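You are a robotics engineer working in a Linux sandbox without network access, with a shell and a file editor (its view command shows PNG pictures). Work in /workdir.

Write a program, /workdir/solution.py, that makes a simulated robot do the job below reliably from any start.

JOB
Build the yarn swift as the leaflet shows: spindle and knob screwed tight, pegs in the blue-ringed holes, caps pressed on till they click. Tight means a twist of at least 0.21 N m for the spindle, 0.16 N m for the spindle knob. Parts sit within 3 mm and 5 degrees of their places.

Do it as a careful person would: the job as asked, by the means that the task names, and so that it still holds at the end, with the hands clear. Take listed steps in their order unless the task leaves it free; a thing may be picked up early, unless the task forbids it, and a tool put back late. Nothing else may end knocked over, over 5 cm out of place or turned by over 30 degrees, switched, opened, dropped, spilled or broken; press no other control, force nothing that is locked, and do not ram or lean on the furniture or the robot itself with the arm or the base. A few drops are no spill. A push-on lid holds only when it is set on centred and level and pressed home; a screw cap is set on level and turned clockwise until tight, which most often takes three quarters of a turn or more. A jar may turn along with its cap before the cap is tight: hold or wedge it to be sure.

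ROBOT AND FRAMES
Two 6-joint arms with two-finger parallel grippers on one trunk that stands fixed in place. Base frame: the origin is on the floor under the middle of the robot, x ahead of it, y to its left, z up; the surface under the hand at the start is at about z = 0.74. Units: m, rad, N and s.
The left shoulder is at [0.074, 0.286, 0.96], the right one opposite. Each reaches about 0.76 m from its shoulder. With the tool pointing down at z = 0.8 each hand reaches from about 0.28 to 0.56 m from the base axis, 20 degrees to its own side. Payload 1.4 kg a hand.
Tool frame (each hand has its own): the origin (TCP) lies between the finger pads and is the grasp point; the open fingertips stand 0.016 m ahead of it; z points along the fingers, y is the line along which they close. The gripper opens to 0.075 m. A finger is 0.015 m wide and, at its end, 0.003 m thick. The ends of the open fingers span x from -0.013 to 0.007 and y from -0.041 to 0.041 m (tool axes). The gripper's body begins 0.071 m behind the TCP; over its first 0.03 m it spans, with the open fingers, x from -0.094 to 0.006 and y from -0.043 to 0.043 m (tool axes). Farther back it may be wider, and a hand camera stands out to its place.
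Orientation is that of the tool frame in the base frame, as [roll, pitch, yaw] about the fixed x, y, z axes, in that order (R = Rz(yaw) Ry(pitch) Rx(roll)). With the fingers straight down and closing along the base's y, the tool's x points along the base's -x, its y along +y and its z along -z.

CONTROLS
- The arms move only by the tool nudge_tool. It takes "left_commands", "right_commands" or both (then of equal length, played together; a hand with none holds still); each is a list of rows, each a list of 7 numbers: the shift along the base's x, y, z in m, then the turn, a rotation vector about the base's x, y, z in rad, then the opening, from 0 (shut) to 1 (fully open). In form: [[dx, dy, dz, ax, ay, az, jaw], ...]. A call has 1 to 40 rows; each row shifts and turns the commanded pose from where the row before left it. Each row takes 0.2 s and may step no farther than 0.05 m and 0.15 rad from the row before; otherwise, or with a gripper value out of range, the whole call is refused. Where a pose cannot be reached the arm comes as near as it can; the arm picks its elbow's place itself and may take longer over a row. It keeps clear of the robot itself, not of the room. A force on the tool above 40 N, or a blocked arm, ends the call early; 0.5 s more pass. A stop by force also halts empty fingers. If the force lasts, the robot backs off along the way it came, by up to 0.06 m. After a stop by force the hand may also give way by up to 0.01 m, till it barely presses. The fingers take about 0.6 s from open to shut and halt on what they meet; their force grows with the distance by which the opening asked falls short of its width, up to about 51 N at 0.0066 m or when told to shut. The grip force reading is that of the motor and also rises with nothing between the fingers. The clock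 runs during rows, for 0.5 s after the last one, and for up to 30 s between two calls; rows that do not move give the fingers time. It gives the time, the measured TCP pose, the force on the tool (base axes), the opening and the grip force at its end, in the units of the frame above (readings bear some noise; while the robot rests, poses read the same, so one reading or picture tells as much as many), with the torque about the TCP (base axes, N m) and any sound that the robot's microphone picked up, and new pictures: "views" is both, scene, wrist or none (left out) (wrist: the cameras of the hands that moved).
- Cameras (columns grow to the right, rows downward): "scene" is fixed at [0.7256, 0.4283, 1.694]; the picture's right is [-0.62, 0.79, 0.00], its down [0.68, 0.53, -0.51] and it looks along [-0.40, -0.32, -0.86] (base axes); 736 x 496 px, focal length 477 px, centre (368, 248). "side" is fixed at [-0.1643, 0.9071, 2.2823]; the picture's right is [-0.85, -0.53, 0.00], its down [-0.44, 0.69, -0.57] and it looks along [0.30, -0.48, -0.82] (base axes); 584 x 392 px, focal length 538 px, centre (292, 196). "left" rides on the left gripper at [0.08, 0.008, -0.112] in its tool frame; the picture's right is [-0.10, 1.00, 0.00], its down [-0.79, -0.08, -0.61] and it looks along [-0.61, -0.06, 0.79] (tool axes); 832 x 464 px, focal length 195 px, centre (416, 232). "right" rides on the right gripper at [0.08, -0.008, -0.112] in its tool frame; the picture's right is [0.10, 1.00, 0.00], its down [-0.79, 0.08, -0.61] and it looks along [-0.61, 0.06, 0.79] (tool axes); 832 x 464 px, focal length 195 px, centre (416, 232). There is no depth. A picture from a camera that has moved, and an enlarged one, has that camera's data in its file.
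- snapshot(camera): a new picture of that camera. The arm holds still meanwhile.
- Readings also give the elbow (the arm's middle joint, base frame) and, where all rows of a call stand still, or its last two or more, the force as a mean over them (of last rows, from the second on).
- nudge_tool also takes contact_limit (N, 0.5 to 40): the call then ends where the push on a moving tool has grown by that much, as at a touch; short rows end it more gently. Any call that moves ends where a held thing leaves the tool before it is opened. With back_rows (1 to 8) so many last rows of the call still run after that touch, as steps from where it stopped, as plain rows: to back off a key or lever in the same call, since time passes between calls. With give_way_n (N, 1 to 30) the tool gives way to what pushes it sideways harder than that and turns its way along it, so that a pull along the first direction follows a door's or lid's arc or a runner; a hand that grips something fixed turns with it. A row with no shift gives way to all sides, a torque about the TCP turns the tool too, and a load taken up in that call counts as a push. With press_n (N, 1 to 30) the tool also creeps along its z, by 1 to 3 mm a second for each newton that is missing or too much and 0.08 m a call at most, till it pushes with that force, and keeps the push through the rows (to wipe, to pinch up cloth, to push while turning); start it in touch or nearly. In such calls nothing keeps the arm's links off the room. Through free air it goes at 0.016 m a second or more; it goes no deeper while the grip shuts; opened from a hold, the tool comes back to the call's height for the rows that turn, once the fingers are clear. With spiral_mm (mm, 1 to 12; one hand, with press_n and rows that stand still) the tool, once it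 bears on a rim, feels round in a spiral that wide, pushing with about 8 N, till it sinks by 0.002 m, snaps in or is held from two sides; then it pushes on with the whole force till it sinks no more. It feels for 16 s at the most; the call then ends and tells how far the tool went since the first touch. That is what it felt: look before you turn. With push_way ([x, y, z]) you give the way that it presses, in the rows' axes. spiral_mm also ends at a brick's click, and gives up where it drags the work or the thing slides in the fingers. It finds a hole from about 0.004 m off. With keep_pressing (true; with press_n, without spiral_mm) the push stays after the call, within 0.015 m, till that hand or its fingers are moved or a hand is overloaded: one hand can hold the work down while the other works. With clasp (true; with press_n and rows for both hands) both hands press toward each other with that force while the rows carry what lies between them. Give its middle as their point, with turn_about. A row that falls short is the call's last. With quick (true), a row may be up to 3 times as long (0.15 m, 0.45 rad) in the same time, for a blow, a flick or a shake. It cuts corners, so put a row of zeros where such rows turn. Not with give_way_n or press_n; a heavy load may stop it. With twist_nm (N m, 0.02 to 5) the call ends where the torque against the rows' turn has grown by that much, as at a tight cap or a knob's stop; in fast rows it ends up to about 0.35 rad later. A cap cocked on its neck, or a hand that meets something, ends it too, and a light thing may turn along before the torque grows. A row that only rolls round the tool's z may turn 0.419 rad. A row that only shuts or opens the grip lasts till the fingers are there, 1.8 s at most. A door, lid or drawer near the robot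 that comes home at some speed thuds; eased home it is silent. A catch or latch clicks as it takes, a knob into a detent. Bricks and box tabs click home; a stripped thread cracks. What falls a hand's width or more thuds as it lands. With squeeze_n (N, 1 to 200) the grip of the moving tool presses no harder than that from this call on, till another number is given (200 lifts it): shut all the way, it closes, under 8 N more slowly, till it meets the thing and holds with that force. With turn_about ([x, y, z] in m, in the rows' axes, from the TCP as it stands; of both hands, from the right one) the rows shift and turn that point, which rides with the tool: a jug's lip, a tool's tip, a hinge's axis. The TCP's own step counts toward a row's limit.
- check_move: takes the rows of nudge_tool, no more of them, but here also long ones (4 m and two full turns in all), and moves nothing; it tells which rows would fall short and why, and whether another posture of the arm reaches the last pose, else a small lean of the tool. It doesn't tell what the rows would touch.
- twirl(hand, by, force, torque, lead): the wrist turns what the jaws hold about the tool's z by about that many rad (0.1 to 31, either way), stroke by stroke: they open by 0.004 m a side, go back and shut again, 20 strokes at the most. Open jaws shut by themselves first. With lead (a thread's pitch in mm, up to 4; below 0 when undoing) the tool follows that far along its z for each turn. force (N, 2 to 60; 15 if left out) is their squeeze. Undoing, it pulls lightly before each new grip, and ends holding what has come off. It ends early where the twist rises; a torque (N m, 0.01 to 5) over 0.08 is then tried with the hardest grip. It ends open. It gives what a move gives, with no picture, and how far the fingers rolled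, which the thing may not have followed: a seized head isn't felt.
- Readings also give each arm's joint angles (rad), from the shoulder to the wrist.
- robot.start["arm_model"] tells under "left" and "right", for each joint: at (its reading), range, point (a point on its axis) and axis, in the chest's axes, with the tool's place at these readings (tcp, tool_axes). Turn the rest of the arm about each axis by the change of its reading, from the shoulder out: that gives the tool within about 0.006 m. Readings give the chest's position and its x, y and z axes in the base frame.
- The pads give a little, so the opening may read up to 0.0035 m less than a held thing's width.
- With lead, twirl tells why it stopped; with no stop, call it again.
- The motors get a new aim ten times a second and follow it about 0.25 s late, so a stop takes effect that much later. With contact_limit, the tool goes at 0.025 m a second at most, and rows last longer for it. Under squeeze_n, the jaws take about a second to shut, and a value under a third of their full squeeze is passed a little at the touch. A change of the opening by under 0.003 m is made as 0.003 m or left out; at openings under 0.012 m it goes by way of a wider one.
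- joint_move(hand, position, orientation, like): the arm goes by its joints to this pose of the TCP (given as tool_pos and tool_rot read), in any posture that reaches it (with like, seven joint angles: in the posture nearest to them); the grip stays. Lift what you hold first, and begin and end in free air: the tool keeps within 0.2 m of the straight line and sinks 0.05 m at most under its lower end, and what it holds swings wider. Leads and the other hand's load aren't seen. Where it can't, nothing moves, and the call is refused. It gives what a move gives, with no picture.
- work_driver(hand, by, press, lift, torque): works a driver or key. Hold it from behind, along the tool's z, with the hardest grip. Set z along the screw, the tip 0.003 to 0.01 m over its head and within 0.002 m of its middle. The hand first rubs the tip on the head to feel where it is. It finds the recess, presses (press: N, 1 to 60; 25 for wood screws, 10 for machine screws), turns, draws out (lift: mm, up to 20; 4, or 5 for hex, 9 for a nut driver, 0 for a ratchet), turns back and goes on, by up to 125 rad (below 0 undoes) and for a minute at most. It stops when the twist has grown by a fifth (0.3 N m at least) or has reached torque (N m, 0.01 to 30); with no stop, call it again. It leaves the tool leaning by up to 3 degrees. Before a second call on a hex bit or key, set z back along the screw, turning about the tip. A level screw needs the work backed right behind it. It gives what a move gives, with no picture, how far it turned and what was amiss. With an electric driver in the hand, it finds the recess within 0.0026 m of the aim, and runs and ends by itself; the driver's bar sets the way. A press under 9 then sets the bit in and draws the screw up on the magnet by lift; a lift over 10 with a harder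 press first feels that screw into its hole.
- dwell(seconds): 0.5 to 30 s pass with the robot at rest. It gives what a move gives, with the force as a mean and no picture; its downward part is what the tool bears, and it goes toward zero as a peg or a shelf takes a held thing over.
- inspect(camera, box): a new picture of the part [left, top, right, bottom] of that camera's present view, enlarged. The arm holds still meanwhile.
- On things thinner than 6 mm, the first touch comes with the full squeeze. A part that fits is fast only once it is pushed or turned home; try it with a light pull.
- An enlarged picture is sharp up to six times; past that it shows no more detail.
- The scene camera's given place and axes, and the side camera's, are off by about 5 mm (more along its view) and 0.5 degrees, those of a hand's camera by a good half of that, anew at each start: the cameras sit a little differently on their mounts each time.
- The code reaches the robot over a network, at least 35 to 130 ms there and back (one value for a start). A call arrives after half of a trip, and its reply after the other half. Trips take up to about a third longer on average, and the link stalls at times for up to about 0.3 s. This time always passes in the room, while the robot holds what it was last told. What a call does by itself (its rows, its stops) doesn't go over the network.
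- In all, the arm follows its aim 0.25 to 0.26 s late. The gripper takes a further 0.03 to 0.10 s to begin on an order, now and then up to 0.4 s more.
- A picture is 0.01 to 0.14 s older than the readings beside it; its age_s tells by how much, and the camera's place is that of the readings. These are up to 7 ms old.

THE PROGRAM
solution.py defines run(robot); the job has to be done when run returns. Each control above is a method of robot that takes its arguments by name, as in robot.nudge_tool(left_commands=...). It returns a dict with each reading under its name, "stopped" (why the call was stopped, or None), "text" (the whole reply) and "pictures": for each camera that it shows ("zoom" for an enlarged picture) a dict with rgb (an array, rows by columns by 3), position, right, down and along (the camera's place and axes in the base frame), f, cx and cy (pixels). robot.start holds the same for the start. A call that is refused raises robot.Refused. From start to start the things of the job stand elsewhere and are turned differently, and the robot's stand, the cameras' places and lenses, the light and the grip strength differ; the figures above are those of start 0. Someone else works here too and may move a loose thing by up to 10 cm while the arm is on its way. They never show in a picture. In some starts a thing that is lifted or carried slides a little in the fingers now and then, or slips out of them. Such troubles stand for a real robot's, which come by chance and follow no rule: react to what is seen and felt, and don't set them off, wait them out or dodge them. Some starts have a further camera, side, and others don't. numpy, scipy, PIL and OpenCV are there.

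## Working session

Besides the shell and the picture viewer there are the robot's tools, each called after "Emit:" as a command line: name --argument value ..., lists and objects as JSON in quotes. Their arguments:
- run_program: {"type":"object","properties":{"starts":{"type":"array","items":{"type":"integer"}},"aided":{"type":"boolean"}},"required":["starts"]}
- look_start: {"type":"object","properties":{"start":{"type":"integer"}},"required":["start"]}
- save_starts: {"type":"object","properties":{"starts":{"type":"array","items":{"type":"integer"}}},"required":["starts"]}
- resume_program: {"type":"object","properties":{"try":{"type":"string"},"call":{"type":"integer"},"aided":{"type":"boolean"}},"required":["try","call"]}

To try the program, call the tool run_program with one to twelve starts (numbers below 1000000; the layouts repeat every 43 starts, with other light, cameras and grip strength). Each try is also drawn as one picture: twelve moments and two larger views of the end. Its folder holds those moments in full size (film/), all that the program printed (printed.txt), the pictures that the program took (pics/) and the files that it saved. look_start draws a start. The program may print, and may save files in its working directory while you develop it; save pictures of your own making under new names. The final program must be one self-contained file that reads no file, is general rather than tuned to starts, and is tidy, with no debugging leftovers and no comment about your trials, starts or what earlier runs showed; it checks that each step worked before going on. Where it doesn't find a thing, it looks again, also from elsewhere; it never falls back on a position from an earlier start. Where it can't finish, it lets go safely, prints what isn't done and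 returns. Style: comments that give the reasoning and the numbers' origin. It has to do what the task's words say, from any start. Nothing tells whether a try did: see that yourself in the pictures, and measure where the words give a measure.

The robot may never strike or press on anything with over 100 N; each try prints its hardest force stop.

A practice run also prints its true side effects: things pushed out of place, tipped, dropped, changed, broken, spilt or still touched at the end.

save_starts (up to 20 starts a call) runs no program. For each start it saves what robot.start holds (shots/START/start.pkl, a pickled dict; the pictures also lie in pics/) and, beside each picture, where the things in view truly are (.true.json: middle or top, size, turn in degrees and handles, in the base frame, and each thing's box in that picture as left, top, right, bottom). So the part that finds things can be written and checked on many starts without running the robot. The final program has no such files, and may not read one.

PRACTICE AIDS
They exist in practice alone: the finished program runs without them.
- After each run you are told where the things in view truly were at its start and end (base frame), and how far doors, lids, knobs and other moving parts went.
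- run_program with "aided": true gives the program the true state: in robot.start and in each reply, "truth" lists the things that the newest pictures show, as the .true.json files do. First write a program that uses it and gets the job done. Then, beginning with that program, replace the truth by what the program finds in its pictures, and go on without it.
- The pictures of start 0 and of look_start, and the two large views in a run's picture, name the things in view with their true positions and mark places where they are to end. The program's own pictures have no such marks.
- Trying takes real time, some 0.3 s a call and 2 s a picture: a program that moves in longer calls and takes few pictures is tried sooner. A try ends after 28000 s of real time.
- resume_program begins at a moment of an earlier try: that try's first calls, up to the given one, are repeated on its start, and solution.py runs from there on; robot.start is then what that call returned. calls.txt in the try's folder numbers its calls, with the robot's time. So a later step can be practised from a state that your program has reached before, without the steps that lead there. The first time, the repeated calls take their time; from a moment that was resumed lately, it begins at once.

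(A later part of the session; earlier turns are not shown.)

```bash
cd /workdir && cat src/k_fitting.py
```

```text
# ---------------------------------------------------------------- fitting parts together

# Both threads are M8.
PITCH = 1.25 * MM


def assembly(bench, body):
    """The pale foot under this body, and all that has play on it.

    Each is put back on its seat, so that errors don't add up from look to look.
    """
    while body.parent:
        body = body.parent
    body.put(flat([*body.p[:2], TABLE_TOP], yaw_of(body.T)))
    parts = [thing for thing in bench.things if thing.rides_on(body) and thing is not body and thing.play is not None]
    for part in parts:
        if part.goal:
            part.local = pose(part.goal.local[:3, 3], part.local[:3, :3])
            if part.shape.is_round:
                set_level(part)
    return [body, *parts]


def seat_of(body, goal):
    return nearest_spin(body.shape, goal.T, body.T)


def height_over(body, goal):
    return (inv(goal.T) @ body.T)[2, 3]


def is_on(body, goal, height):
    """Whether a part sits over its goal within the 3 mm and 5 degrees allowed, and no higher than this."""
    miss = step_between(seat_of(body, goal), body.T)
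    return norm(miss[:2]) < 3 * MM and miss[2] < height and norm(miss[3:5]) < 5 * DEG


def look_at_swift(bench, arm, body, least=0.35):
    """Measure the swift, with this part of it enlarged. The base must still be there, and the part match at least so well.

    What was just let go may still wobble, so a poor look is repeated.
    """
    for _ in range(2):
        swift = assembly(bench, body)
        shares = bench.look(arm, swift, body.middle[None])
        if shares[swift[0]] > 0.35 and shares[body] >= least:
            return
    raise Lost(body if shares[swift[0]] > 0.35 else swift[0])


def review(bench, body):
    """Measure the whole swift, of which this is a part, from afar. Returns the matched shares."""
    for arm in bench.arms:
        park(bench, arm)
    arm, swift = bench.left if bench.right.held else bench.right, assembly(bench, body)
    bench.wait_till_still(arm)
    return bench.look(arm, swift, np.vstack([apply(part.T, part.shape.corners) for part in swift]))


def look_at_joint(bench, arm, goal):
    """Measure the held part against its goal. False if one of them matched too badly to go by."""
    swift = assembly(bench, goal.target)
    shares = look_in_hand(bench, arm, swift, np.array([goal.T[:3, 3], arm.held.p]))
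    if shares[swift[0]] < 0.35:
        raise Lost(swift[0])
    if goal.target.shape is PEG and shares[goal.target] < 0.35:
        raise Lost(goal.target)
    return min(shares[body] for body in shares if body is arm.held or goal.target.rides_on(body)) > 0.35


def line_up(bench, arm, goal, height, aside):
    """Bring the held part to this height over its goal, by looking and correcting. False if it needs a new plan."""
    body = arm.held
    for _ in range(5):
        if not look_at_joint(bench, arm, goal):
            return False
        wanted = shifted(seat_of(body, goal), Z * height + aside)
        miss = step_between(body.T, wanted)
        print(f"miss {off(body.T, wanted)}")  #dbg
        if norm(miss[:2]) > 0.025 or norm(miss[3:]) > 12 * DEG:
            return False
        if norm(miss[:2]) < 0.7 * MM and abs(miss[2]) < 2 * MM and norm(miss[3:]) < 0.8 * DEG:
            break
        # Sideways first, as long as the part is well above.
        if norm(miss[:2]) > 3 * MM and miss[2] < -5 * MM:
            arm.line(shifted(wanted, -Z * (miss[2] + 5 * MM)) @ arm.grasp, 0.3)
        arm.line(wanted @ arm.grasp, 0.3)
        if norm(miss[:2]) < 2 * MM and abs(miss[2]) < 3 * MM and norm(miss[3:]) < 2 * DEG:
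            if norm((body.p - wanted[:3, 3])[:2]) > 0.7 * MM:
                arm.line(wanted @ arm.grasp, 0.3)
            break
    return True


def lower(arm, goal, aside):
    """Let the held part down in steps, short ones where it enters, so that it bears with 5 N at most if it catches."""
    body = arm.held
    seat = shifted(seat_of(body, goal), aside)
    height = goal.entry + 0.004
    while height > goal.catch and body.p[2] - seat[2, 3] < height + 0.005:
        height = max(goal.catch, height - (0.003 if height > goal.entry - 0.003 else 0.008))
        arm.line(shifted(seat, Z * height) @ arm.grasp, 0.15, press=2 if height < goal.entry - 0.005 else 0.5)
        print(f"{height / MM:.0f}:{off(body.T, seat).split(' |')[0]})", end=" ")  #dbg


def insert(bench, arm, goal):
    """Put the held part on its goal. Where it lands on a rim, lift it and try again, ever farther to the side.

    The cross gives way by a centimetre under a part that has missed, so only a look tells whether it is in.
    """
    mark(bench, f"hover{bench.robot.n}")  #dbg
    for attempt in range(12):
        aside = rot(Z * 2.4 * attempt)[0] * 0.6 * MM * np.sqrt(max(0, attempt - 2))
        if not line_up(bench, arm, goal, goal.entry + 0.004, aside):
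            return False
        hover = arm.hand.T
        lower(arm, goal, aside)
        for press in (4, 7, None):
            if not look_at_joint(bench, arm, goal):
                break
            miss = (inv(goal.T) @ arm.held.T)[:3, 3] - Z * goal.catch
            print(f"LEFT {miss / MM}")  #dbg
            # Under a cap the peg leans in its hole, which shows badly; there the height alone tells.
            if norm(miss[:2]) > (15 if goal.target.shape is PEG else 4) * MM or miss[2] > goal.entry - goal.catch - 2.5 * MM:
                break
            if miss[2] < min(2.5 * MM, 0.4 * (goal.entry - goal.catch)):
                return True
            # A part that sticks half way has rocked the cross or is askew; it is pushed on along the hole as that now stands.
            if press:
                arm.line(shifted(seat_of(arm.held, goal), Z * goal.catch) @ arm.grasp, 0.15, press)
        arm.line(shifted(hover, Z * 0.003), 0.08)
    arm.mishaps.append(arm.q)
    return False


def set_level(body):
    body.local = pose(body.goal.local[:3, 3], swing(body.local[:3, 2], Z) @ body.local[:3, :3])


def spun_by(cross):
    """The turn that would bring the cross to its place."""
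    return step_between(cross.T, seat_of(cross, cross.goal))[5]


def set_right(body):
    """Take a built-in part and all under it to be level, and the cross to be up to 15 degrees nearer its place."""
    while body.parent:
        set_level(body)
        if body.shape is PALE_ARM:
            body.local = body.local @ pose(R=rot(Z * np.clip(spun_by(body), -15 * DEG, 15 * DEG)))
        body = body.parent


def ease(arm, goal):
    """Take the load off before letting go. Let go while it is rocked, the cross would kick against the fingers and spin."""
    set_right(goal.target)
    arm.line(shifted(seat_of(arm.held, goal), Z * goal.catch) @ arm.grasp, 0.08, press=0)


def build_in(body, goal):
    body.goal, body.play = goal, goal.play
    set_level(body)


def leave_cap(bench, arm):
    """Let go of a capped peg. It is top-heavy: after a jolt it swings in its hole, spins the cross and may hop out.

    So the fingers stay close round it, and stop it again, till it is seen to stand still.
    """
    arm.held = None
    arm.loosen()
    for _ in range(4):
        if not bench.astir(arm):
            break
        arm.jaws(0)
        arm.loosen()
    arm.jaws(0.04)
    arm.rise(0.04)
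    bench.wait_till_still(arm)


def fit_part(bench, body, goal):
    """Fit a part that drops into its place, and look whether it stays there."""
    if not is_on(body, goal, 3 * MM) or any(arm.held is body for arm in bench.arms):
        arm = fetch(bench, body, goal)
        if not insert(bench, arm, goal):
            return
        ease(arm, goal)
        if any(thing.shape is CAP and thing.rides_on(body) for thing in bench.things):
            body.attach(goal.target)
            leave_cap(bench, arm)
        else:
            let_go(arm, goal.target)
        body.put(seat_of(body, goal))
        body.play = spread(0.4, 1.5, 1, 1.5)
        look_at_swift(bench, arm, body)
        print(f"SEATED? {body.name} {off(body.T, seat_of(body, goal))}")  #dbg
    # A peg's height shows badly, and the press on its cap will send it home.
    if is_on(body, goal, (6 if body.shape is PEG else 3) * MM):
        body.attach(goal.target)
        build_in(body, goal)


def twist_of(arm):
    """The twist on a screw: the lesser of what the roll joint's spring tells, less its friction, and the reading."""
    return min((arm.aim - arm.q - friction(arm.q))[5] * STIFFNESS[5], arm.reply[arm.side + "_ft_torque"][2])


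def free_stroke(bench, arm, body, goal):
    """The hand's poses, 15 degrees apart, through the longest turn that it has room for on the screw's head."""
    hold = pose(Z * (12 if body.shape is SPINDLE else 17) * MM, DOWN) @ pose(-PAD)
    poses = shifted(goal.T, Z * max(0, height_over(body, goal))) @ spins(body.shape) @ hold
    stances = Stances(arm, poses[None], 0, [width_of(body.shape, hold)], bench.obstacles(arm, [body]), 0.01, (0.006,))
    return poses[stances.stroke()]


def turn(arm, stroke, goal, far):
    """One stroke: one move if the seat is far. Near it the twist is read every 15 degrees, then every 3."""
    arm.steer([arm.joints_for(stroke[0])], press=12)
    path = [arm.joints_for(shifted(T, -Z * PITCH * i / 24)) for i, T in enumerate(stroke)]
    if far:
        arm.steer(path[1:], 0.8, press=12)
    else:
        steps, done = np.vstack([np.linspace(a, b, 5, endpoint=False) for a, b in zip(path, path[1:])]), 0
        while done + 5 < len(steps) and twist_of(arm) < goal.twist:
            done += 5 if twist_of(arm) < 0.12 else 1
            arm.steer([steps[done]], 0.8, press=12)
            print(f"{twist_of(arm) * 100:.0f}", end=" ")  #dbg
    twist = twist_of(arm)
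    print(f"twist {twist:.2f}")  #dbg
    arm.steer([arm.q], press=0)
    return twist


def tighten(bench, arm, body, goal, to_go):
    """Turn a part down its thread, stroke by stroke, till it is tight. It has at least so far to go.

    The hand bears down with 12 N all the while. That gives the feet some 0.5 N m of hold on the mat: enough
    to tighten against, and they would slip before a thread came to harm.
    """
    width, twist = 2 * body.shape.high[0], None
    for number in range(60):
        # A look is needed where the part wasn't felt or the feet may have slipped, and else at every third stroke.
        if twist is None or twist > 0.15 or number % 3 == 0:
            body.put(shifted(goal.T, Z * np.clip(height_over(body, goal), 0, goal.catch)))
            body.play = spread(0.1, 1.5, 0.1, 1)
            look_at_swift(bench, arm, body, 0.25 if twist is None else 0)
        # A twist that comes while the part is still high is a jam, not the seat.
        if twist and twist >= goal.twist and min(to_go, height_over(body, goal)) < 2 * MM:
            print(f"TIGHT h {height_over(body, goal) / MM:.1f} to go {to_go / MM:.1f}")  #dbg
            build_in(body, goal)
            return arm.rise(0.06)
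        stroke = free_stroke(bench, arm, body, goal)
        if len(stroke) < 3:
            raise Trouble(f"no room to turn the {body.name}")
        now = np.argmax(stroke[:, :3, 0] @ arm.hand.T[:3, 0])
        if not number:
            arm.line(stroke[now])
        arm.steer([arm.joints_for(T) for T in stroke[now::-1]])
        print(f"stroke {number} h {height_over(body, goal) / MM:.1f} hand {off(arm.hand.T, stroke[0]).split(' |')[0]}) yaw {yaw_of(goal.T) / DEG:.0f}", end=" ")  #dbg
        arm.jaws(0)
        twist = turn(arm, stroke, goal, to_go > 1.2 * MM) if abs(arm.width - width) < 0.005 else None
        if twist is not None and twist < goal.twist:
            advance = PITCH * (len(stroke) - 1) / 24
            to_go -= advance
            body.put(shifted(body.T, -Z * advance))
        arm.jaws(width + 0.012)
    raise Trouble(f"the {body.name} didn't become tight")


def screw_on(bench, body, goal):
    """Set a part on its thread, and tighten it with the hand that has the longer stroke there."""
    if is_on(body, goal, goal.catch + 2 * MM) and all(arm.held is not body for arm in bench.arms):
        clear_hands(bench)
        body.attach(goal.target)
        to_go = height_over(body, goal) - 2 * MM
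    else:
        arm, to_go = fetch(bench, body, goal), goal.catch
        if not insert(bench, arm, goal):
            return
        ease(arm, goal)
        let_go(arm, goal.target)
    arm, stroke = max(((arm, free_stroke(bench, arm, body, goal)) for arm in bench.arms),
                      key=lambda choice: len(choice[1]) - norm(choice[0].hand.p - body.p))
    if len(stroke) < 3:
        raise Trouble(f"no room to turn the {body.name}")
    park(bench, bench.other(arm))
    arm.opening = 2 * body.shape.high[0] + 0.012
    bench.travel(arm, arm.joints_for(backed_off(stroke[0], body.shape.high[2])))
    tighten(bench, arm, body, goal, to_go)


# ---------------------------------------------------------------- working on the caps that sit on their pegs

# The hand's pose is given from the cap's place, in the base frame's axes.
CapGrip = collections.namedtuple("CapGrip", "cost arm cap hand opening")


def cap_grip(bench, arm, cap, obstacles=()):
    """The best way for this arm to take hold of a cap on its peg, clear of these further obstacles."""
    holds = np.array([hold for hold in grips(CAP)[0] if hold[2, 2] < -0.7])
    poses = cap.T @ spins(CAP) @ holds[:, None]
    # Jaws that close along the cap's way round keep its peg from leaning when they turn the cross.
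    outward = np.abs(poses[..., :3, 1] @ unit((cap.p - cap.parent.parent.p) * [1, 1, 0]))
    stances = Stances(arm, poses, 3 * outward, [CAP_WIDTH] * len(holds), [*bench.obstacles(arm, [cap]), *obstacles], 0.04, (0.007,))
    cost, hand, opening = min((stances.best(hold) for hold in range(len(holds))), key=lambda best: best[0])
    return CapGrip(cost, arm, cap, shifted(hand, -cap.p), opening)


def take_cap(bench, way):
    """Shut the fingers on a cap as planned. Returns the hand's pose in the cap's frame."""
    cost, arm, cap, hand, opening = way
    if cost == np.inf:
        raise Trouble("the caps are out of reach")
    arm.opening = opening
    bench.travel(arm, arm.joints_for(backed_off(shifted(hand, cap.p), 0.04)))
    for height in (0.02, 0):
        look_at_swift(bench, arm, cap.parent if cap.play is None else cap)
        arm.line(backed_off(shifted(hand, cap.p), height))
    if norm(arm.hand.p - cap.p - hand[:3, 3]) > 1 * MM:
        arm.line(shifted(hand, cap.p))
    print(f"at cap {off(arm.hand.T, shifted(hand, cap.p))}", end=" ")  #dbg
    arm.jaws(0)
    print(f"width {arm.width / MM:.1f}")  #dbg
    if abs(arm.width - CAP_WIDTH) > 0.005:
        raise Trouble("the fingers missed the cap")
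    return inv(cap.T) @ arm.hand.T


def lead_and_leave(bench, arm, cap, hold):
    """Lead the cross level and to its place by this cap, slowly, and let go."""
    set_right(cap.parent)
    arm.line(cap.T @ hold, 0.08, press=0)
    print(f"led {off(arm.hand.T, cap.T @ hold)}", end=" ")  #dbg
    leave_cap(bench, arm)


def bear_down(bench, arms, force):
    """Press with so many newtons a hand for half a second, and ease off again.

    That is done in one call, since a call that ends with an arm so far behind its command counts as blocked.
    """
    shares = np.r_[1:7, 6, 6, 5:-1:-1][:, None] / 6
    drive(bench.robot, {arm: arm.aim + shares * arm.spring(arm.q, -Z * force, PAD) for arm in arms})


def press_home(bench, cap):
    """Press a loose cap down, ever harder, till it is heard to snap.

    Pressed alone it would rock the cross by 4 degrees and set the capped pegs swinging. So the other hand
    presses the opposite cap at the same time, if it can get there.
    """
    review(bench, cap)
    opposite, = (thing for thing in bench.things if thing.shape is CAP and thing is not cap and thing.parent.parent is cap.parent.parent)
    teams = []
    for arm in bench.arms:
        first = cap_grip(bench, arm, cap)
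        in_the_way = arm.outline(arm.joints_for(shifted(first.hand, cap.p)))
        teams += [[first], [first, cap_grip(bench, bench.other(arm), opposite, in_the_way)]]
    team = min(teams, key=lambda team: sum(way.cost for way in team) + 100 * (len(team) < 2))
    print("team", [(way.arm.side[0], round(way.cost, 1).item(), round(angle(way.hand[:3, 2], -Z) / DEG)) for way in team])  #dbg
    holds = [take_cap(bench, way) for way in team]
    loose, listener = [way.cap for way in team if way.cap.play is not None], team[0].arm
    listener.sounds = ""
    try:
        for force in (18, 22, 26):
            if listener.sounds.count("snap") < len(loose):
                bear_down(bench, [way.arm for way in team], force)
                print(f"press {force}", *(off(way.arm.hand.T, way.cap.T @ hold) for way, hold in zip(team, holds)))  #dbg
    finally:
        for snapped in loose[:listener.sounds.count("snap")]:
            snapped.local, snapped.play = shifted(snapped.local, -Z * SNAP), None
    for way in team[:-1]:
        way.arm.steer([way.arm.q], press=0)
        leave_cap(bench, way.arm)
    lead_and_leave(bench, team[-1].arm, team[-1].cap, holds[-1])


def square_cross(bench, cross):
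    """Look the finished swift over. If the cross has spun from its place, lead it back by a cap. True if all is well."""
    for part, share in review(bench, cross).items():
        if share < 0.35:
            raise Lost(part)
    print(f"CROSS {spun_by(cross) / DEG:.1f}")  #dbg
    if abs(spun_by(cross)) < 1.5 * DEG:
        return True
    way = min((cap_grip(bench, arm, cap) for arm in bench.arms for cap in bench.things if cap.shape is CAP), key=lambda way: way.cost)
    lead_and_leave(bench, way.arm, way.cap, take_cap(bench, way))
    return False
```

```bash
cd /workdir && cat src/l_job.py src/z_run.py
```

```text
# ---------------------------------------------------------------- the job

ARM_TURN = 45 * DEG


def choose_site(bench, foot):
    """Where to build: clear of all else, and within reach for the bars, the screws and all four pegs."""
    table = bench.things[0]
    obstacles = [thing for thing in bench.things[1:] if thing is not foot] + [bench.stand]
    layers = [(PALE_FOOT, 0, 0), (DARK_FOOT, 0, 90 * DEG), (PALE_ARM, 0.054, ARM_TURN), (DARK_ARM, 0.054, ARM_TURN + 90 * DEG)]
    holes = np.vstack([apply(flat(Z * z, yaw), BLUE_HOLES) for _, z, yaw in layers[2:]])
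    # The hand must still get at the small parts from above when the cross is on.
    columns = [Body("column", PEG, pose([*thing.middle[:2], TABLE_TOP])) for thing in obstacles if thing.shape.is_round]

    def strain(T):
        def beyond(arm, points, easy):
            return (max(0, np.linalg.norm((np.atleast_2d(points) - arm.foot[:3, 3])[:, :2], axis=1).max() - easy) / 0.02) ** 2

        # Upright, a hand reaches 0.46 m from its arm's foot, and 0.42 m all the way round; leaning by 45 degrees,
        # 0.58 m with ease. The right hand is to set all four pegs, since a peg can't well be passed on.
        return (min(beyond(bench.left, T[:3, 3], 0.46), 4) + beyond(bench.right, apply(T, holes), 0.58) / 2
                + min(beyond(bench.right, T[:3, 3], 0.43), 2 + beyond(bench.left, T[:3, 3], 0.42)))

    def crowding(T):
        ghosts = [Body("ghost", shape, T @ flat(Z * z, yaw)) for shape, z, yaw in layers]
        ghosts += [Body("ghost", PEG, T @ pose(hole)) for hole in holes]
        gap = room(ghosts, obstacles, 0.06)
        if gap < 0.008 or not all(on_mat(table, apply(bar.T, bar.shape.corners), 0.01) for bar in ghosts[:2]):
            return np.inf
        return 0.05 / gap + sum(8 * (1 - room([column], ghosts[2:], 0.05) / 0.05) ** 2 for column in columns)

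    here = foot.T
    sites = [flat([*bench.random.uniform([0.3, -0.15], [0.5, 0.2]), TABLE_TOP], bench.random.uniform(0, np.pi)) for _ in range(3000)]
    # Leaving the foot where it lies saves a move, which is worth some strain.
    least, best = strain(here) + crowding(here) - 1.5 if not foot.parent and angle(foot.axis, Z) < 3 * DEG else np.inf, None
    for T in sorted(sites, key=strain):
        if strain(T) + 0.8 > least:
            break
        least, best = min((least, best), (strain(T) + crowding(T), T), key=lambda site: site[0])
    print(f"site {least:.1f}", None if best is None else (best[:2, 3].round(3), round(yaw_of(best) / DEG)), "from", here[:2, 3].round(3))  #dbg
    return best


def lay_foot(bench, foot, goal):
    """Lay the pale foot, stud up, where the swift can be built."""
    site = choose_site(bench, foot)
    if site is not None:
        arm = fetch(bench, foot, Goal(Body("site", T=site), np.eye(4)))
        set_down(bench, arm, nearest_spin(PALE_FOOT, site, foot.T) @ arm.grasp)
        if not examine(bench, arm, foot):
            raise Lost(foot)
    if angle(foot.axis, Z) < 3 * DEG:
        foot.goal, foot.play = goal, spread(2, 0.4, 0.15, 1.5)


Step = collections.namedtuple("Step", "number name action parts goal")


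def leaflet(kit):
    """The leaflet's steps. The heights follow from the parts' sizes; the twists are well over the 0.21 and 0.16 N m asked."""
    # A lapped bar can turn by a degree in its notch.
    foot, cross, lapped = kit.pale_foot, kit.pale_arm, spread(0.15, 0.1, 0.05, 0.6)
    holes = [Goal(bar, pose(hole), TENON, play=spread(0.3, 0.5, 1.5, 1)) for bar in (cross, kit.dark_arm) for hole in BLUE_HOLES]
    return [
        Step(1, "lay the pale foot", lay_foot, [foot], Goal(foot, np.eye(4))),
        Step(2, "fit the dark foot", fit_part, [kit.dark_foot], Goal(foot, flat(Z * 0, 90 * DEG), 0.026, play=lapped)),
        Step(3, "screw the spindle on", screw_on, [kit.spindle], Goal(foot, pose(Z * 0.024), 0.014, 0.0075, twist=0.36)),
        Step(4, "fit the bush", fit_part, [kit.bush], Goal(foot, pose(Z * 0.042), 0.045)),
        Step(5, "fit the pale arm", fit_part, [cross], Goal(foot, flat(Z * 0.054, ARM_TURN), 0.033, play=spread(0.4, 0.4, 1.5, 2))),
        Step(6, "fit the dark arm", fit_part, [kit.dark_arm], Goal(cross, flat(Z * 0, 90 * DEG), 0.033, play=lapped)),
        Step(7, "screw the knob on", screw_on, [kit.knob], Goal(foot, pose(Z * 0.075), 0.012, 0.0065, twist=0.3)),
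        *(Step(8, "fit a peg", fit_part, kit.pegs, hole) for hole in holes),
        *(Step(9, "set a cap on", fit_part, kit.caps, Goal(peg, pose(Z * (0.109 + SNAP)), 0.007, play=spread(0.2, 0.5, 0.3, 1)))
          for peg in kit.pegs)]


def loose_caps(kit):
    """The caps that are yet to be pressed home, which takes away their play."""
    return [cap for cap in kit.caps if cap.goal is None or cap.play is not None]


def undone(bench, steps):
    """The steps still to do. Of like ones the farthest comes first, so that the arm needn't reach over a peg."""
    return sorted((step for step in steps if all(part.goal is not step.goal for part in step.parts)),
                  key=lambda step: (step.number, -norm(step.goal.T[:3, 3] - bench.right.foot[:3, 3])))


def next_part(bench, parts):
    """Of the like parts not yet built in: the one that was begun with, else the one with the most room round it."""
    def freedom(part):
        return room([part], [thing for thing in bench.things[1:] if thing is not part and thing.shape is not RACK], 0.04)

    return max((part for part in parts if part.goal is None), key=lambda part: (part.parent is not None, freedom(part)))


def build(bench, kit, steps):
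    """Do the first step that isn't done till none is left, finding again whatever gets lost on the way."""
    tries, missing, troubles = collections.Counter(), [], 0
    while True:
        step = next(iter(undone(bench, steps)), None)
        part, task = (next_part(bench, step.parts), step.goal) if step else (kit.pale_arm, None)
        mark(bench, f"step{len(steps) - len(undone(bench, steps))}_{tries[task]}")  #dbg
        tries[task] += 1
        if tries[task] > 15:
            raise Trouble("fifteen tries failed")
        try:
            if troubles:
                clear_hands(bench)
                # Where the same step runs into trouble twice running, the part may not lie as was thought.
                if troubles > 1 and not missing and part.parent is None:
                    missing.append(part)
            if missing:
                seek(bench, missing[-1])
                missing.pop()
            elif step:
                # Where a step on the cross fails again and again, the cross may have spun out of the hand's sight.
                if kit.pale_arm.goal and tries[task] % 3 == 0:
                    review(bench, kit.pale_arm)
                step.action(bench, part, step.goal)
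            elif loose_caps(kit):
                press_home(bench, loose_caps(kit)[0])
            elif square_cross(bench, kit.pale_arm):
                return
            troubles = 0
        except Lost as lost:
            body = lost.args[0]
            print("LOST", body.name)  #dbg
            for arm in bench.arms:
                if arm.held is body:
                    arm.held = None
                    body.attach(None)
            missing += [body] * (body not in missing)
        except Trouble as trouble:
            print("Starting the step anew:", trouble)
            troubles += 1


def finish(bench, kit, steps):
    """Set down what is still in hand, fold the arms away, and tell what isn't done."""
    for _ in range(3):
        try:
            clear_hands(bench)
            break
        except Lost:
            for arm in bench.arms:
                arm.held = None if arm.width < 0.005 else arm.held
        except Trouble as trouble:
            print("The hands aren't clear yet:", trouble)
    left = collections.Counter([step.name for step in undone(bench, steps)] + ["press a cap home"] * len(loose_caps(kit)))
    print("Not done: " + ", ".join(name + f" ({count} times)" * (count > 1) for name, count in left.items()) if left else "The swift is built.")


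def run(robot):
    bench, kit = Bench(robot), Kit()
    steps = leaflet(kit)
    try:
        survey(bench, kit)
        build(bench, kit, steps)
    except Exception as error:
        print("Giving up:", repr(error))
    finish(bench, kit, steps)
```

```bash
cd /workdir && cat src/g_bench.py src/e_arm.py
```

```text
# ---------------------------------------------------------------- looking and moving about the table

def clearance(movers, obstacle, enough):
    """The least distance between the movers and an obstacle, up to enough."""
    for mover in movers:
        if norm(mover.middle - obstacle.middle) - mover.shape.radius - obstacle.shape.radius < enough:
            T = inv(obstacle.T) @ mover.T
            enough = obstacle.shape.gap(apply(T, mover.shape.points), enough)
            enough = mover.shape.gap(apply(inv(T), obstacle.shape.points), enough) if enough > 0 else enough
    return enough


def room(movers, obstacles, enough):
    for obstacle in obstacles:
        enough = clearance(movers, obstacle, enough)
        if enough <= 0:
            break
    return enough


def cast_of(data):
    """A camera's colour cast, as logs of red, green and blue. The greener half of what lies ahead of the robot is the mat."""
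    picture = Picture(data, Body("camera", T=camera_pose(data)), [])
    pixels = picture.project(np.stack(np.meshgrid(np.arange(0.3, 0.9, 0.01), np.arange(-0.55, 0.55, 0.01), TABLE_TOP), -1)[:, :, 0])
    _, redder, greener = (tones_of(picture.sample(pixels))[picture.holds(pixels)] - PALETTE[COLOUR["mat"]]).T
    if len(redder) < 500:
        return np.zeros(3)
    mat = greener - redder >= np.median(greener - redder)
    cast = np.array([np.median(redder[mat]), 0, -np.median(greener[mat])])
    return cast - cast.mean()


class Bench:
    """The arms and all that is known of the things on the table."""

    def __init__(self, robot):
        self.robot = robot
        self.left, self.right = self.arms = Arm(robot, "left"), Arm(robot, "right")
        self.stand = Body("stand", STAND, self.left.chest)
        self.cameras = {name: Body(name, T=camera_pose(data), cov=spread(6, 6, 0.6, 0.6))
                        for name, data in robot.start["pictures"].items()} | {arm.side: arm.camera for arm in self.arms}
        self.frames = {name: Picture(data, self.cameras[name], []) for name, data in robot.start["pictures"].items()}
        self.casts = {name: cast_of(data) for name, data in robot.start["pictures"].items()}
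        self.things = []
        self.random = np.random.default_rng(0)

    def other(self, arm):
        return self.left if arm is self.right else self.right

    def picture(self, name, box=None):
        """A new picture from a hand's camera or a fixed one, whole or of an enlarged part."""
        if box is None:
            data = self.robot.snapshot(camera=name)["pictures"][name]
        else:
            data = self.robot.inspect(camera=name, box=box)["pictures"]["zoom"]
        robot = [self.stand]
        for arm in self.arms:
            robot += arm.outline(arm.q)[:3] if arm.side == name else arm.outline(arm.q)
            if arm.side == name:
                robot[-3].attach(arm.camera)
        return Picture(data, self.cameras[name], robot, self.casts[name])

    def obstacles(self, arm, but=()):
        return [body for body in self.things if not any(body.rides_on(gone) for gone in (arm.camera, *but))] + [self.stand]

    def zoom(self, name, points, margin):
        """An enlarged picture of the points and a margin (m) round them, or None if they are out of view."""
        wide = self.frames[name]
        pixels = wide.project(points)
        border = margin * wide.f / max(0.05, (np.mean(points, 0) - wide.camera.p) @ wide.camera.axis)
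        low, high = pixels.min(0) - border, pixels.max(0) + border
        half = wide.size / 2 * np.clip(np.max((high - low) / wide.size), 1 / 6, 1)
        centre = np.clip((low + high) / 2, half, wide.size - half)
        return self.picture(name, [int(v) for v in (*(centre - half), *(centre + half))]) if wide.holds((low + high) / 2) else None

    def astir(self, arm):
        """Whether anything moves before this hand's camera. Hue is compared, since exposure is never twice the same."""
        before = self.picture(arm.side)
        arm.send([arm.aim])
        hues = [tones_of(cv2.GaussianBlur(picture.rgb, (0, 0), 1.2))[..., 1:] for picture in (before, self.picture(arm.side))]
        print(f"astir {np.sum(np.abs(hues[1] - hues[0]).max(2) > 0.17)}", end=" ")  #dbg
        return np.sum(np.abs(hues[1] - hues[0]).max(2) > 0.17) > 25

    def wait_till_still(self, arm):
        for _ in range(10):
            if not self.astir(arm):
                break
            self.robot.dwell(seconds=3)

    def share(self, matches, body):
        """The matched share of a body and what can't spin on it; 1 if too little of them is in view to tell."""
        shares, counts = np.array([match for thing, match in matches.items()
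                                   if thing is body or (thing.parent is body and thing.shape is not PALE_ARM)]).T
        return shares @ counts / counts.sum() if counts.sum() > (10 if body.shape.is_round else 40) else 1.0

    def reseat(self, arm, pictures, body):
        """Try the ways in which a body may have gone far and still match in part.

        It may pivot or slide in the fingers, the cross may spin or rock by 4 degrees, and the base may be moved
        along a foot. Another pose is taken only if it matches well, and clearly better than the present one;
        a round part has nearly the same outline in several, so most is asked there.
        """
        if body is arm.held:
            turns = sorted(range(-90, 91, 15) if body.shape.is_round else range(-24, 25, 8), key=abs)
            slides = [0] if body.shape.radius < 0.05 else [0, -0.02, 0.02]
            starts = [turned(body.T @ pose((Z if body.shape.is_round else X) * slide), rot(arm.hand.T[:3, 1] * turn * DEG), apply(arm.hand.T, PAD))
                      for turn in turns for slide in slides]
            cov = 4 * body.play
        elif body.shape is PALE_ARM:
            level, cov = flat(body.p, yaw_of(body.T)), spread(0.3, 0.3, 1, 5)
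            turns = sorted([*np.outer(range(-45, 46, 9), Z), 4 * X, -4 * X, 4 * Y, -4 * Y], key=norm)
            starts = [level @ pose(R=rot(turn * DEG)) for turn in turns]
        elif body.shape is PALE_FOOT:
            starts, cov = [body.T @ pose(way * slide) for way in (X, Y) for slide in np.arange(-0.1, 0.11, 0.02)], spread(10, 0.3, 0.1, 3)
        else:
            return
        fitted, trials = [thing for thing in self.things if thing.rides_on(body)], []
        for T in [body.T, *starts]:
            body.put(T, cov)
            shares, counts = np.array([*fit(pictures, fitted, [body], self.things, (12, 6, 3, 1.5)).values()]).T
            score = (shares - (0.7 if body.shape.is_round else 0.5)) @ counts if trials else max((shares - 0.4) @ counts, 5)
            trials.append((score, body.local))
            if (shares - 0.75) @ counts > 10:
                break
        body.local = max(trials, key=lambda trial: trial[0])[1]

    def side_views(self, arm, points, count):
        """The points as the scene camera or the other hand's shows them, or both, placed by what stands round them."""
        robot = [self.stand, *self.left.outline(self.left.q), *self.right.outline(self.right.q)]
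        around = np.vstack([points + 0.012 * way for way in (X, -X, Y, -Y, Z, -Z)])

        def worth(name):
            frame = self.frames[name]
            rays = around - frame.camera.p
            seen = (trace(robot, frame.camera.p, unit(rays))[0] > np.linalg.norm(rays, axis=1)) & frame.holds(frame.project(around), 10)
            return seen.mean() * frame.f / norm(rays[0]) * np.sin(angle(rays[0], around[0] - arm.camera.p))

        names = sorted(("scene", self.other(arm).side), key=worth)[-count:]
        print("<" + "".join(name[0] for name in names), end=" ")  #dbg
        for picture in filter(None, [self.zoom(name, points, 0.06) for name in names]):
            picture.keep().camera.cov = spread(5, 5, 0.3, 0.3)
            still = [thing for thing in self.things if thing is not arm.held]
            shares, counts = np.array([*fit([picture], still, [picture.camera], self.things, (16, 8, 4, 2)).values()]).T
            picture.camera.cov = spread(5, 5, 0.3, 0.3)
            print(f"{shares @ counts / (counts.sum() + 30):.2f}", end=" ")  #dbg
            if shares @ counts > 0.45 * (counts.sum() + 30):
                yield picture

    def look(self, arm, at, points):
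        """Measure the hand's true pose and these bodies' poses in one fit, with the points enlarged.

        Where a body matches badly, the search is widened. One camera tells a small part's distance only to some
        millimetres, so a second one is asked where parts are to meet, and a third for a held cap, whose
        shaded sides can make it seem 9 mm too far. Returns each body's matched share.
        """
        pictures = [self.picture(arm.side), *filter(None, [self.zoom(arm.side, points, 0.03)])]
        former, shares = [body.local for body in at], dict.fromkeys(at, 1)
        for reaches in ((6, 3, 1.5, 0.8), (20, 12, 6, 3, 1.5, 0.8)):
            arm.place_bodies()
            for body, local in zip(at, former):
                body.local = local
            for body in at:
                if shares[body] < (0.7 if body.goal and body.shape is PALE_FOOT else 0.5):
                    self.reseat(arm, pictures, body)
                body.cov = body.play
            matches = fit(pictures, self.things, [arm.camera, *at], self.things, reaches)
            shares = {body: self.share(matches, body) for body in at}
            poor = [body for body in at if shares[body] < (0.7 if body is arm.held or body.shape is PALE_FOOT else 0.55)]
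            if poor or len(at) == 1: shot(pictures, self.things, self.things, "look")  #dbg
            print(" ".join(f"{b.name} {shares[b]:.2f}/{matches[b][1]}" for b in at if shares[b] < 0.7 or b is arm.held), end=" ")  #dbg
            if not poor:
                break
        count, reaches = (2, (16, 8, 4, 2, 1, 0.8)) if at[0].shape is CAP else (1, (10, 5, 2.5, 1.2, 0.8))
        if len(at) > 1 and (more := list(self.side_views(arm, points, count))):
            before = {b: b.T for b in at}  #dbg
            arm.camera.cov = arm.expected[1]
            for body in at:
                body.cov = body.play
            cameras = [arm.camera] + [picture.camera for picture in more]
            fit(pictures + more, self.things, cameras + at, self.things, reaches)
            if arm.held: print(off(arm.held.T, before[arm.held]).split(" |")[0] + ")>", end=" ")  #dbg
            pictures += more  #dbg
        if len(at) > 1: shot(pictures, self.things, self.things, "look")  #dbg
        arm.learn()
        return shares

    def travel(self, arm, goal):
        """Bring the arm to these readings by a way that keeps it and its load 15 mm from all else, or 5 mm at a pinch."""
        obstacles = self.obstacles(arm) + self.other(arm).outline(self.other(arm).q)
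        load = [(body.shape, inv(arm.hand.T) @ body.T) for body in self.things if body.rides_on(arm.camera)]
        levers = np.array([0.55, 0.55, 0.45, 0.3, 0.25, 0.25 if load else 0.13])

        def room_at(q, enough):
            movers = arm.outline(q)[:3]
            return room(movers + [Body("load", shape, movers[0].T @ T) for shape, T in load], obstacles, enough)

        def raised(q, height):
            # Where straight up is out of reach, the whole arm is lifted about its shoulder.
            above = np.clip(arm.joints_for(shifted(arm.true_tcp(q), Z * height)), LOWEST + 0.1, HIGHEST - 0.1)
            return above if slack(above) > 0 else q - np.eye(6)[1] * height / levers[1]

        def detours():
            yield []
            for height in (0.03, 0.06, 0.1, 0.15):
                yield [raised(arm.q, height), raised(goal, height)]
            yield [raised(arm.q, 0.06), PARKED * arm.mirror, raised(goal, 0.06)]
            for _ in range(100):
                heights = self.random.uniform(0, 0.15, 3)
                between = arm.q + (goal - arm.q) * self.random.uniform(0, 1, 6) + self.random.normal(0, 0.2, 6)
                yield [raised(arm.q, heights[0]), raised(between, heights[1]), raised(goal, heights[2])]

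        # Where the way begins or ends close to something, the margin starts from there and grows after 4 cm.
        ends = [(q, room_at(q, 0.015) - 2 * MM) for q in (arm.q, goal)]
        for margin, growth in ((0.015, 0.15), (0.009, 0.08), (0.005, 0.03)):
            for vias in detours():
                path = [arm.q, *vias, goal]
                steps = np.vstack([np.linspace(a, b, int(norm((b - a) * levers) / 0.015) + 2) for a, b in zip(path, path[1:])])
                margins = np.min([gap + growth * (np.linalg.norm((steps - q) * levers, axis=1) - 0.04).clip(0) for q, gap in ends], 0)
                if all(slack(q) > -0.04 for q in vias) and all(
                        room_at(steps[i], 0.016) >= min(margins[i], margin) for i in self.random.permutation(len(steps))):
                    # The goal is given twice more, so that the arm has come to rest when it is read.
                    arm.steer(path[1:] + [goal] * 2, 0.8 if load else 1.0)
                    return
        raise Trouble(f"no free way for the {arm.side} arm")


# ---------------------------------------------------------------- an arm, and where it truly is

# The ways in which an arm differs from its readings, as slices of one error vector: each joint's
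# zero, the pose of the arm's foot, the camera on its mount, each joint's backlash, and what is left
# over at one resting place. A Kalman filter learns them from every picture of the hand's camera.
ZEROS, FOOT, MOUNT, BACKLASH, PASSING = (slice(i, i + 6) for i in range(0, 30, 6))
ERROR_SPREAD = np.r_[np.array([1.5, 1.5, 1.5, 3, 2, 3]) * DEG, [10 * MM] * 3, [1 * DEG] * 3,
                     [1.5 * MM] * 3, [0.3 * DEG] * 3, [0.1 * DEG] * 6, [0.07 * DEG] * 6]
# Each joint is a spring (N m / rad) with dry friction. Both follow from how far the readings trail
# the command, in free air and against the table.
STIFFNESS = np.array([80, 80, 80, 10, 10, 10])
FULL_OPENING = 0.075


def friction(q):
    """How far short of its aim each joint stops. The shoulder's friction grows with the reach that it bears."""
    return np.array([0.19, 0.35 + 0.8 * norm(forward(q)[:2, 3]), 0.3, 0.25, 0.33, 0.29]) * DEG


class Arm:
    def __init__(self, robot, side):
        self.robot, self.side = robot, side
        start = robot.start
        self.chest = pose(start["chest position"], np.array(start["chest axes"]).T)
        self.foot = self.chest @ pose([0.06, 0.3 if side == "left" else -0.3, 0])
        self.mirror = np.ones(6) if side == "left" else np.array([-1, 1, 1, 1, -1, -1])
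        self.error, self.doubt = np.zeros(30), np.diag(ERROR_SPREAD ** 2)
        self.q = self.read_joints(start)
        self.mount = inv(self.foot @ forward(self.q)) @ camera_pose(start["pictures"][side])
        self.aim, self.way, self.opening = self.q.copy(), np.zeros(6), FULL_OPENING
        self.camera = Body(side + " camera")
        self.hand = Body(side + " hand", parent=self.camera)
        self.held, self.sounds, self.mishaps = None, "", []
        self.take_in(start)

    # ---- readings

    def read_joints(self, reply):
        turn = Rotation.from_euler("xyz", reply[self.side + "_tool_rot"]).as_matrix()
        return inverse(inv(self.foot) @ pose(reply[self.side + "_tool_pos"], turn))

    def take_in(self, reply):
        q = self.read_joints(reply)
        moved, self.q, self.reply = q - self.q, q, reply
        self.way = np.clip(self.way + moved / (0.15 * DEG), -1, 1)
        keep = np.ones(30)
        keep[PASSING] = np.exp(-np.abs(moved) / (1.5 * DEG))
        self.error *= keep
        self.doubt = self.doubt * np.outer(keep, keep) + np.diag((1 - keep ** 2) * ERROR_SPREAD ** 2)
        self.doubt[ZEROS, ZEROS] += np.eye(6) * (0.05 * DEG) ** 2 * norm(moved)
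        self.width = reply[self.side + "_grip_width"]
        self.sounds += "".join(line for line in reply["text"].splitlines() if line.startswith("heard"))
        self.hand.shape = hand_shape(round(self.width / MM))
        self.place_bodies()

    def true_tcp(self, q, error=None):
        error = self.error if error is None else error
        return stepped(self.foot, error[FOOT]) @ forward(q + error[ZEROS] - error[BACKLASH] * self.way + error[PASSING])

    def true_camera(self, error):
        return self.true_tcp(self.q, error) @ stepped(self.mount, error[MOUNT])

    def place_bodies(self):
        T = self.true_camera(self.error)
        self.rates = np.array([step_between(T, self.true_camera(self.error + 1e-5 * e)) for e in np.eye(30)]).T / 1e-5
        self.camera.put(T, self.rates @ self.doubt @ self.rates.T + spread(0.1, 0.1, 0.02, 0.02))
        self.hand.put(self.true_tcp(self.q))
        self.expected = T, self.camera.cov

    def learn(self):
        """Take over what a fit has made of the camera's pose."""
        T, cov = self.expected
        gain = self.doubt @ self.rates.T @ np.linalg.inv(cov)
        self.error = self.error + gain @ step_between(T, self.camera.T)
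        self.doubt = self.doubt - gain @ (cov - self.camera.cov) @ gain.T
        self.place_bodies()

    def joints_for(self, T):
        """The readings at which the TCP is truly at T."""
        error = self.error
        return inverse(inv(stepped(self.foot, error[FOOT])) @ T) - error[ZEROS] + error[BACKLASH] * self.way - error[PASSING]

    @property
    def grasp(self):
        """The hand's pose in the frame of what it holds."""
        return inv(self.held.T) @ self.hand.T

    def outline(self, q, opening=None):
        """The hand, wrist, forearm and upper arm as bodies, at these readings."""
        hand = Body("hand", hand_shape(round((self.width if opening is None else opening) / MM)), self.true_tcp(q))
        joints = apply(stepped(self.foot, self.error[FOOT]), skeleton(q + self.error[ZEROS]))
        across = self.foot[:3, :3] @ rot(Z * (q + self.error[ZEROS])[0]) @ Y
        links = [Body("link", shape, pose(a, np.c_[np.cross(across, along), across, along]))
                 for shape, a, along in zip(LINK_SHAPES, joints, unit(np.diff(joints, axis=0)))]
        return [hand, *links[::-1]]

    # ---- moving

    def spring(self, q, force, point, torque=np.zeros(3)):
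        """How far the aim must lie past q to exert this force, at this point of the tool frame, and torque."""
        T = forward(q) @ pose(point)
        rates = np.array([step_between(T, forward(q + 1e-5 * e) @ pose(point)) for e in np.eye(6)]) / 1e-5
        return rates @ np.r_[force, torque] / STIFFNESS

    def sag(self, q):
        if self.held is None:
            return np.zeros(6)
        return self.spring(q, Z * self.held.shape.weight, apply(inv(self.grasp), self.held.shape.middle))

    def rows(self, aims):
        """The rows that take the commanded pose through these joint angles."""
        poses = [self.foot @ forward(q) for q in [self.aim, *aims]]
        return [[*map(float, step_between(a, b)), self.opening / FULL_OPENING] for a, b in zip(poses, poses[1:])]

    def send(self, aims, **options):
        for first in range(0, len(aims), 40):
            drive(self.robot, {self: aims[first:first + 40]}, **options)

    def near_mishap(self):
        """Whether the arm is still on its way out from its last mishap."""
        return any(norm(self.q - q) < 0.3 for q in self.mishaps[-1:])

    def run(self, path, pace):
        """Take the aim through a path of joint angles, in rows of up to 0.04 m and 0.13 rad at full pace."""
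        aims = [self.aim]
        for q in path:
            start = aims[-1]
            poses = [forward(start + (q - start) * share) for share in np.linspace(0, 1, 7)]
            steps = [step_between(a, b) for a, b in zip(poses, poses[1:])]
            count = int(6 * max(max(norm(step[:3]) / 0.04, norm(step[3:]) / 0.13) for step in steps) / pace) + 1
            aims += [start + (q - start) * (i + 1) / count for i in range(count)]
        self.send(aims[1:])

    def steer(self, path, pace=1.0, press=None):
        """Take the readings through a path: each joint is aimed past its goal by its sag and friction.

        With press, it is aimed farther still, so that the held part bears down with so many newtons.
        """
        aims, last = [], self.q
        lag = np.clip(self.aim - self.q - self.sag(self.q), -friction(self.q), friction(self.q))
        for q in path:
            share = np.clip((q - last) / (0.1 * DEG), -1, 1)
            lag = lag + np.abs(share) * (np.sign(share) * friction(q) - lag)
            aims.append(q + self.sag(q) + lag + (self.spring(q, -Z * press, self.working_point) if press else 0))
            last = q
        self.run(aims, pace)
        if press is None:
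            # What is still amiss in free air shows where the command really stands; a millimetre or two are mere scatter.
            far = norm((forward(self.q) - forward(last))[:3, 3]) > 0.006
            if far: print("AMISS", off(forward(self.q), forward(last)))  #dbg
            self.aim = self.aim + (0.8 if far else 0.2) * (self.q - last)

    @property
    def working_point(self):
        return inv(self.grasp)[:3, 3] if self.held else np.zeros(3)

    def line(self, T, pace=0.5, press=None):
        """Move the TCP straight to its true pose T."""
        step = step_between(self.hand.T, T)
        count = int(max(norm(step[:3]) / 0.02, norm(step[3:]) / 0.1)) + 1
        path = [self.joints_for(stepped(self.hand.T, step * (i + 1) / count)) for i in range(count)]
        self.steer(path, pace, press)

    def rise(self, height):
        """Lift what is held, or draw the fingers off, by as much of this height as the arm reaches."""
        for share in (1, 0.7, 0.4):
            T = shifted(self.hand.T, Z * height * share) if self.held else backed_off(self.hand.T, height * share)
            if slack(self.joints_for(T)) > -0.02:
                return self.line(T)

    def jaws(self, opening):
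        self.opening = float(np.clip(opening, 0, FULL_OPENING))
        self.send([self.aim] * 2, squeeze_n=200)

    def loosen(self):
        """Slacken the grip by degrees, so that any strain goes out slowly, and leave the pads 1.5 mm off the part."""
        for squeeze in (12, 4, 1):
            self.send([self.aim], squeeze_n=squeeze)
        self.opening = self.width + 0.003
        self.send([self.aim] * 2)
        # Held to 1 N, the fingers barely overcome their own friction.
        self.jaws(self.opening)
        print(f"cage {self.width / MM:.1f}", end=" ")  #dbg


def drive(robot, aims, **options):
    """Take one arm through its aims, or both at once, and check what has come of it."""
    try:
        reply = robot.nudge_tool(**{arm.side + "_commands": arm.rows(path) for arm, path in aims.items()}, **options)
    except robot.Refused as refusal:
        raise Trouble(f"a move was refused: {refusal}") from None
    for arm, path in aims.items():
        arm.take_in(reply)
        arm.aim = arm.q if reply["stopped"] else path[-1]
    for arm in aims:
        if arm.held and arm.width < 0.005:
            raise Lost(arm.held)
        if reply["stopped"] or ("leant on" in reply["text"] and not arm.near_mishap()):
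            arm.mishaps.append(arm.q)
            raise Trouble(f"the {arm.side} arm met something: {reply['stopped'] or 'it leant on it'}")
```

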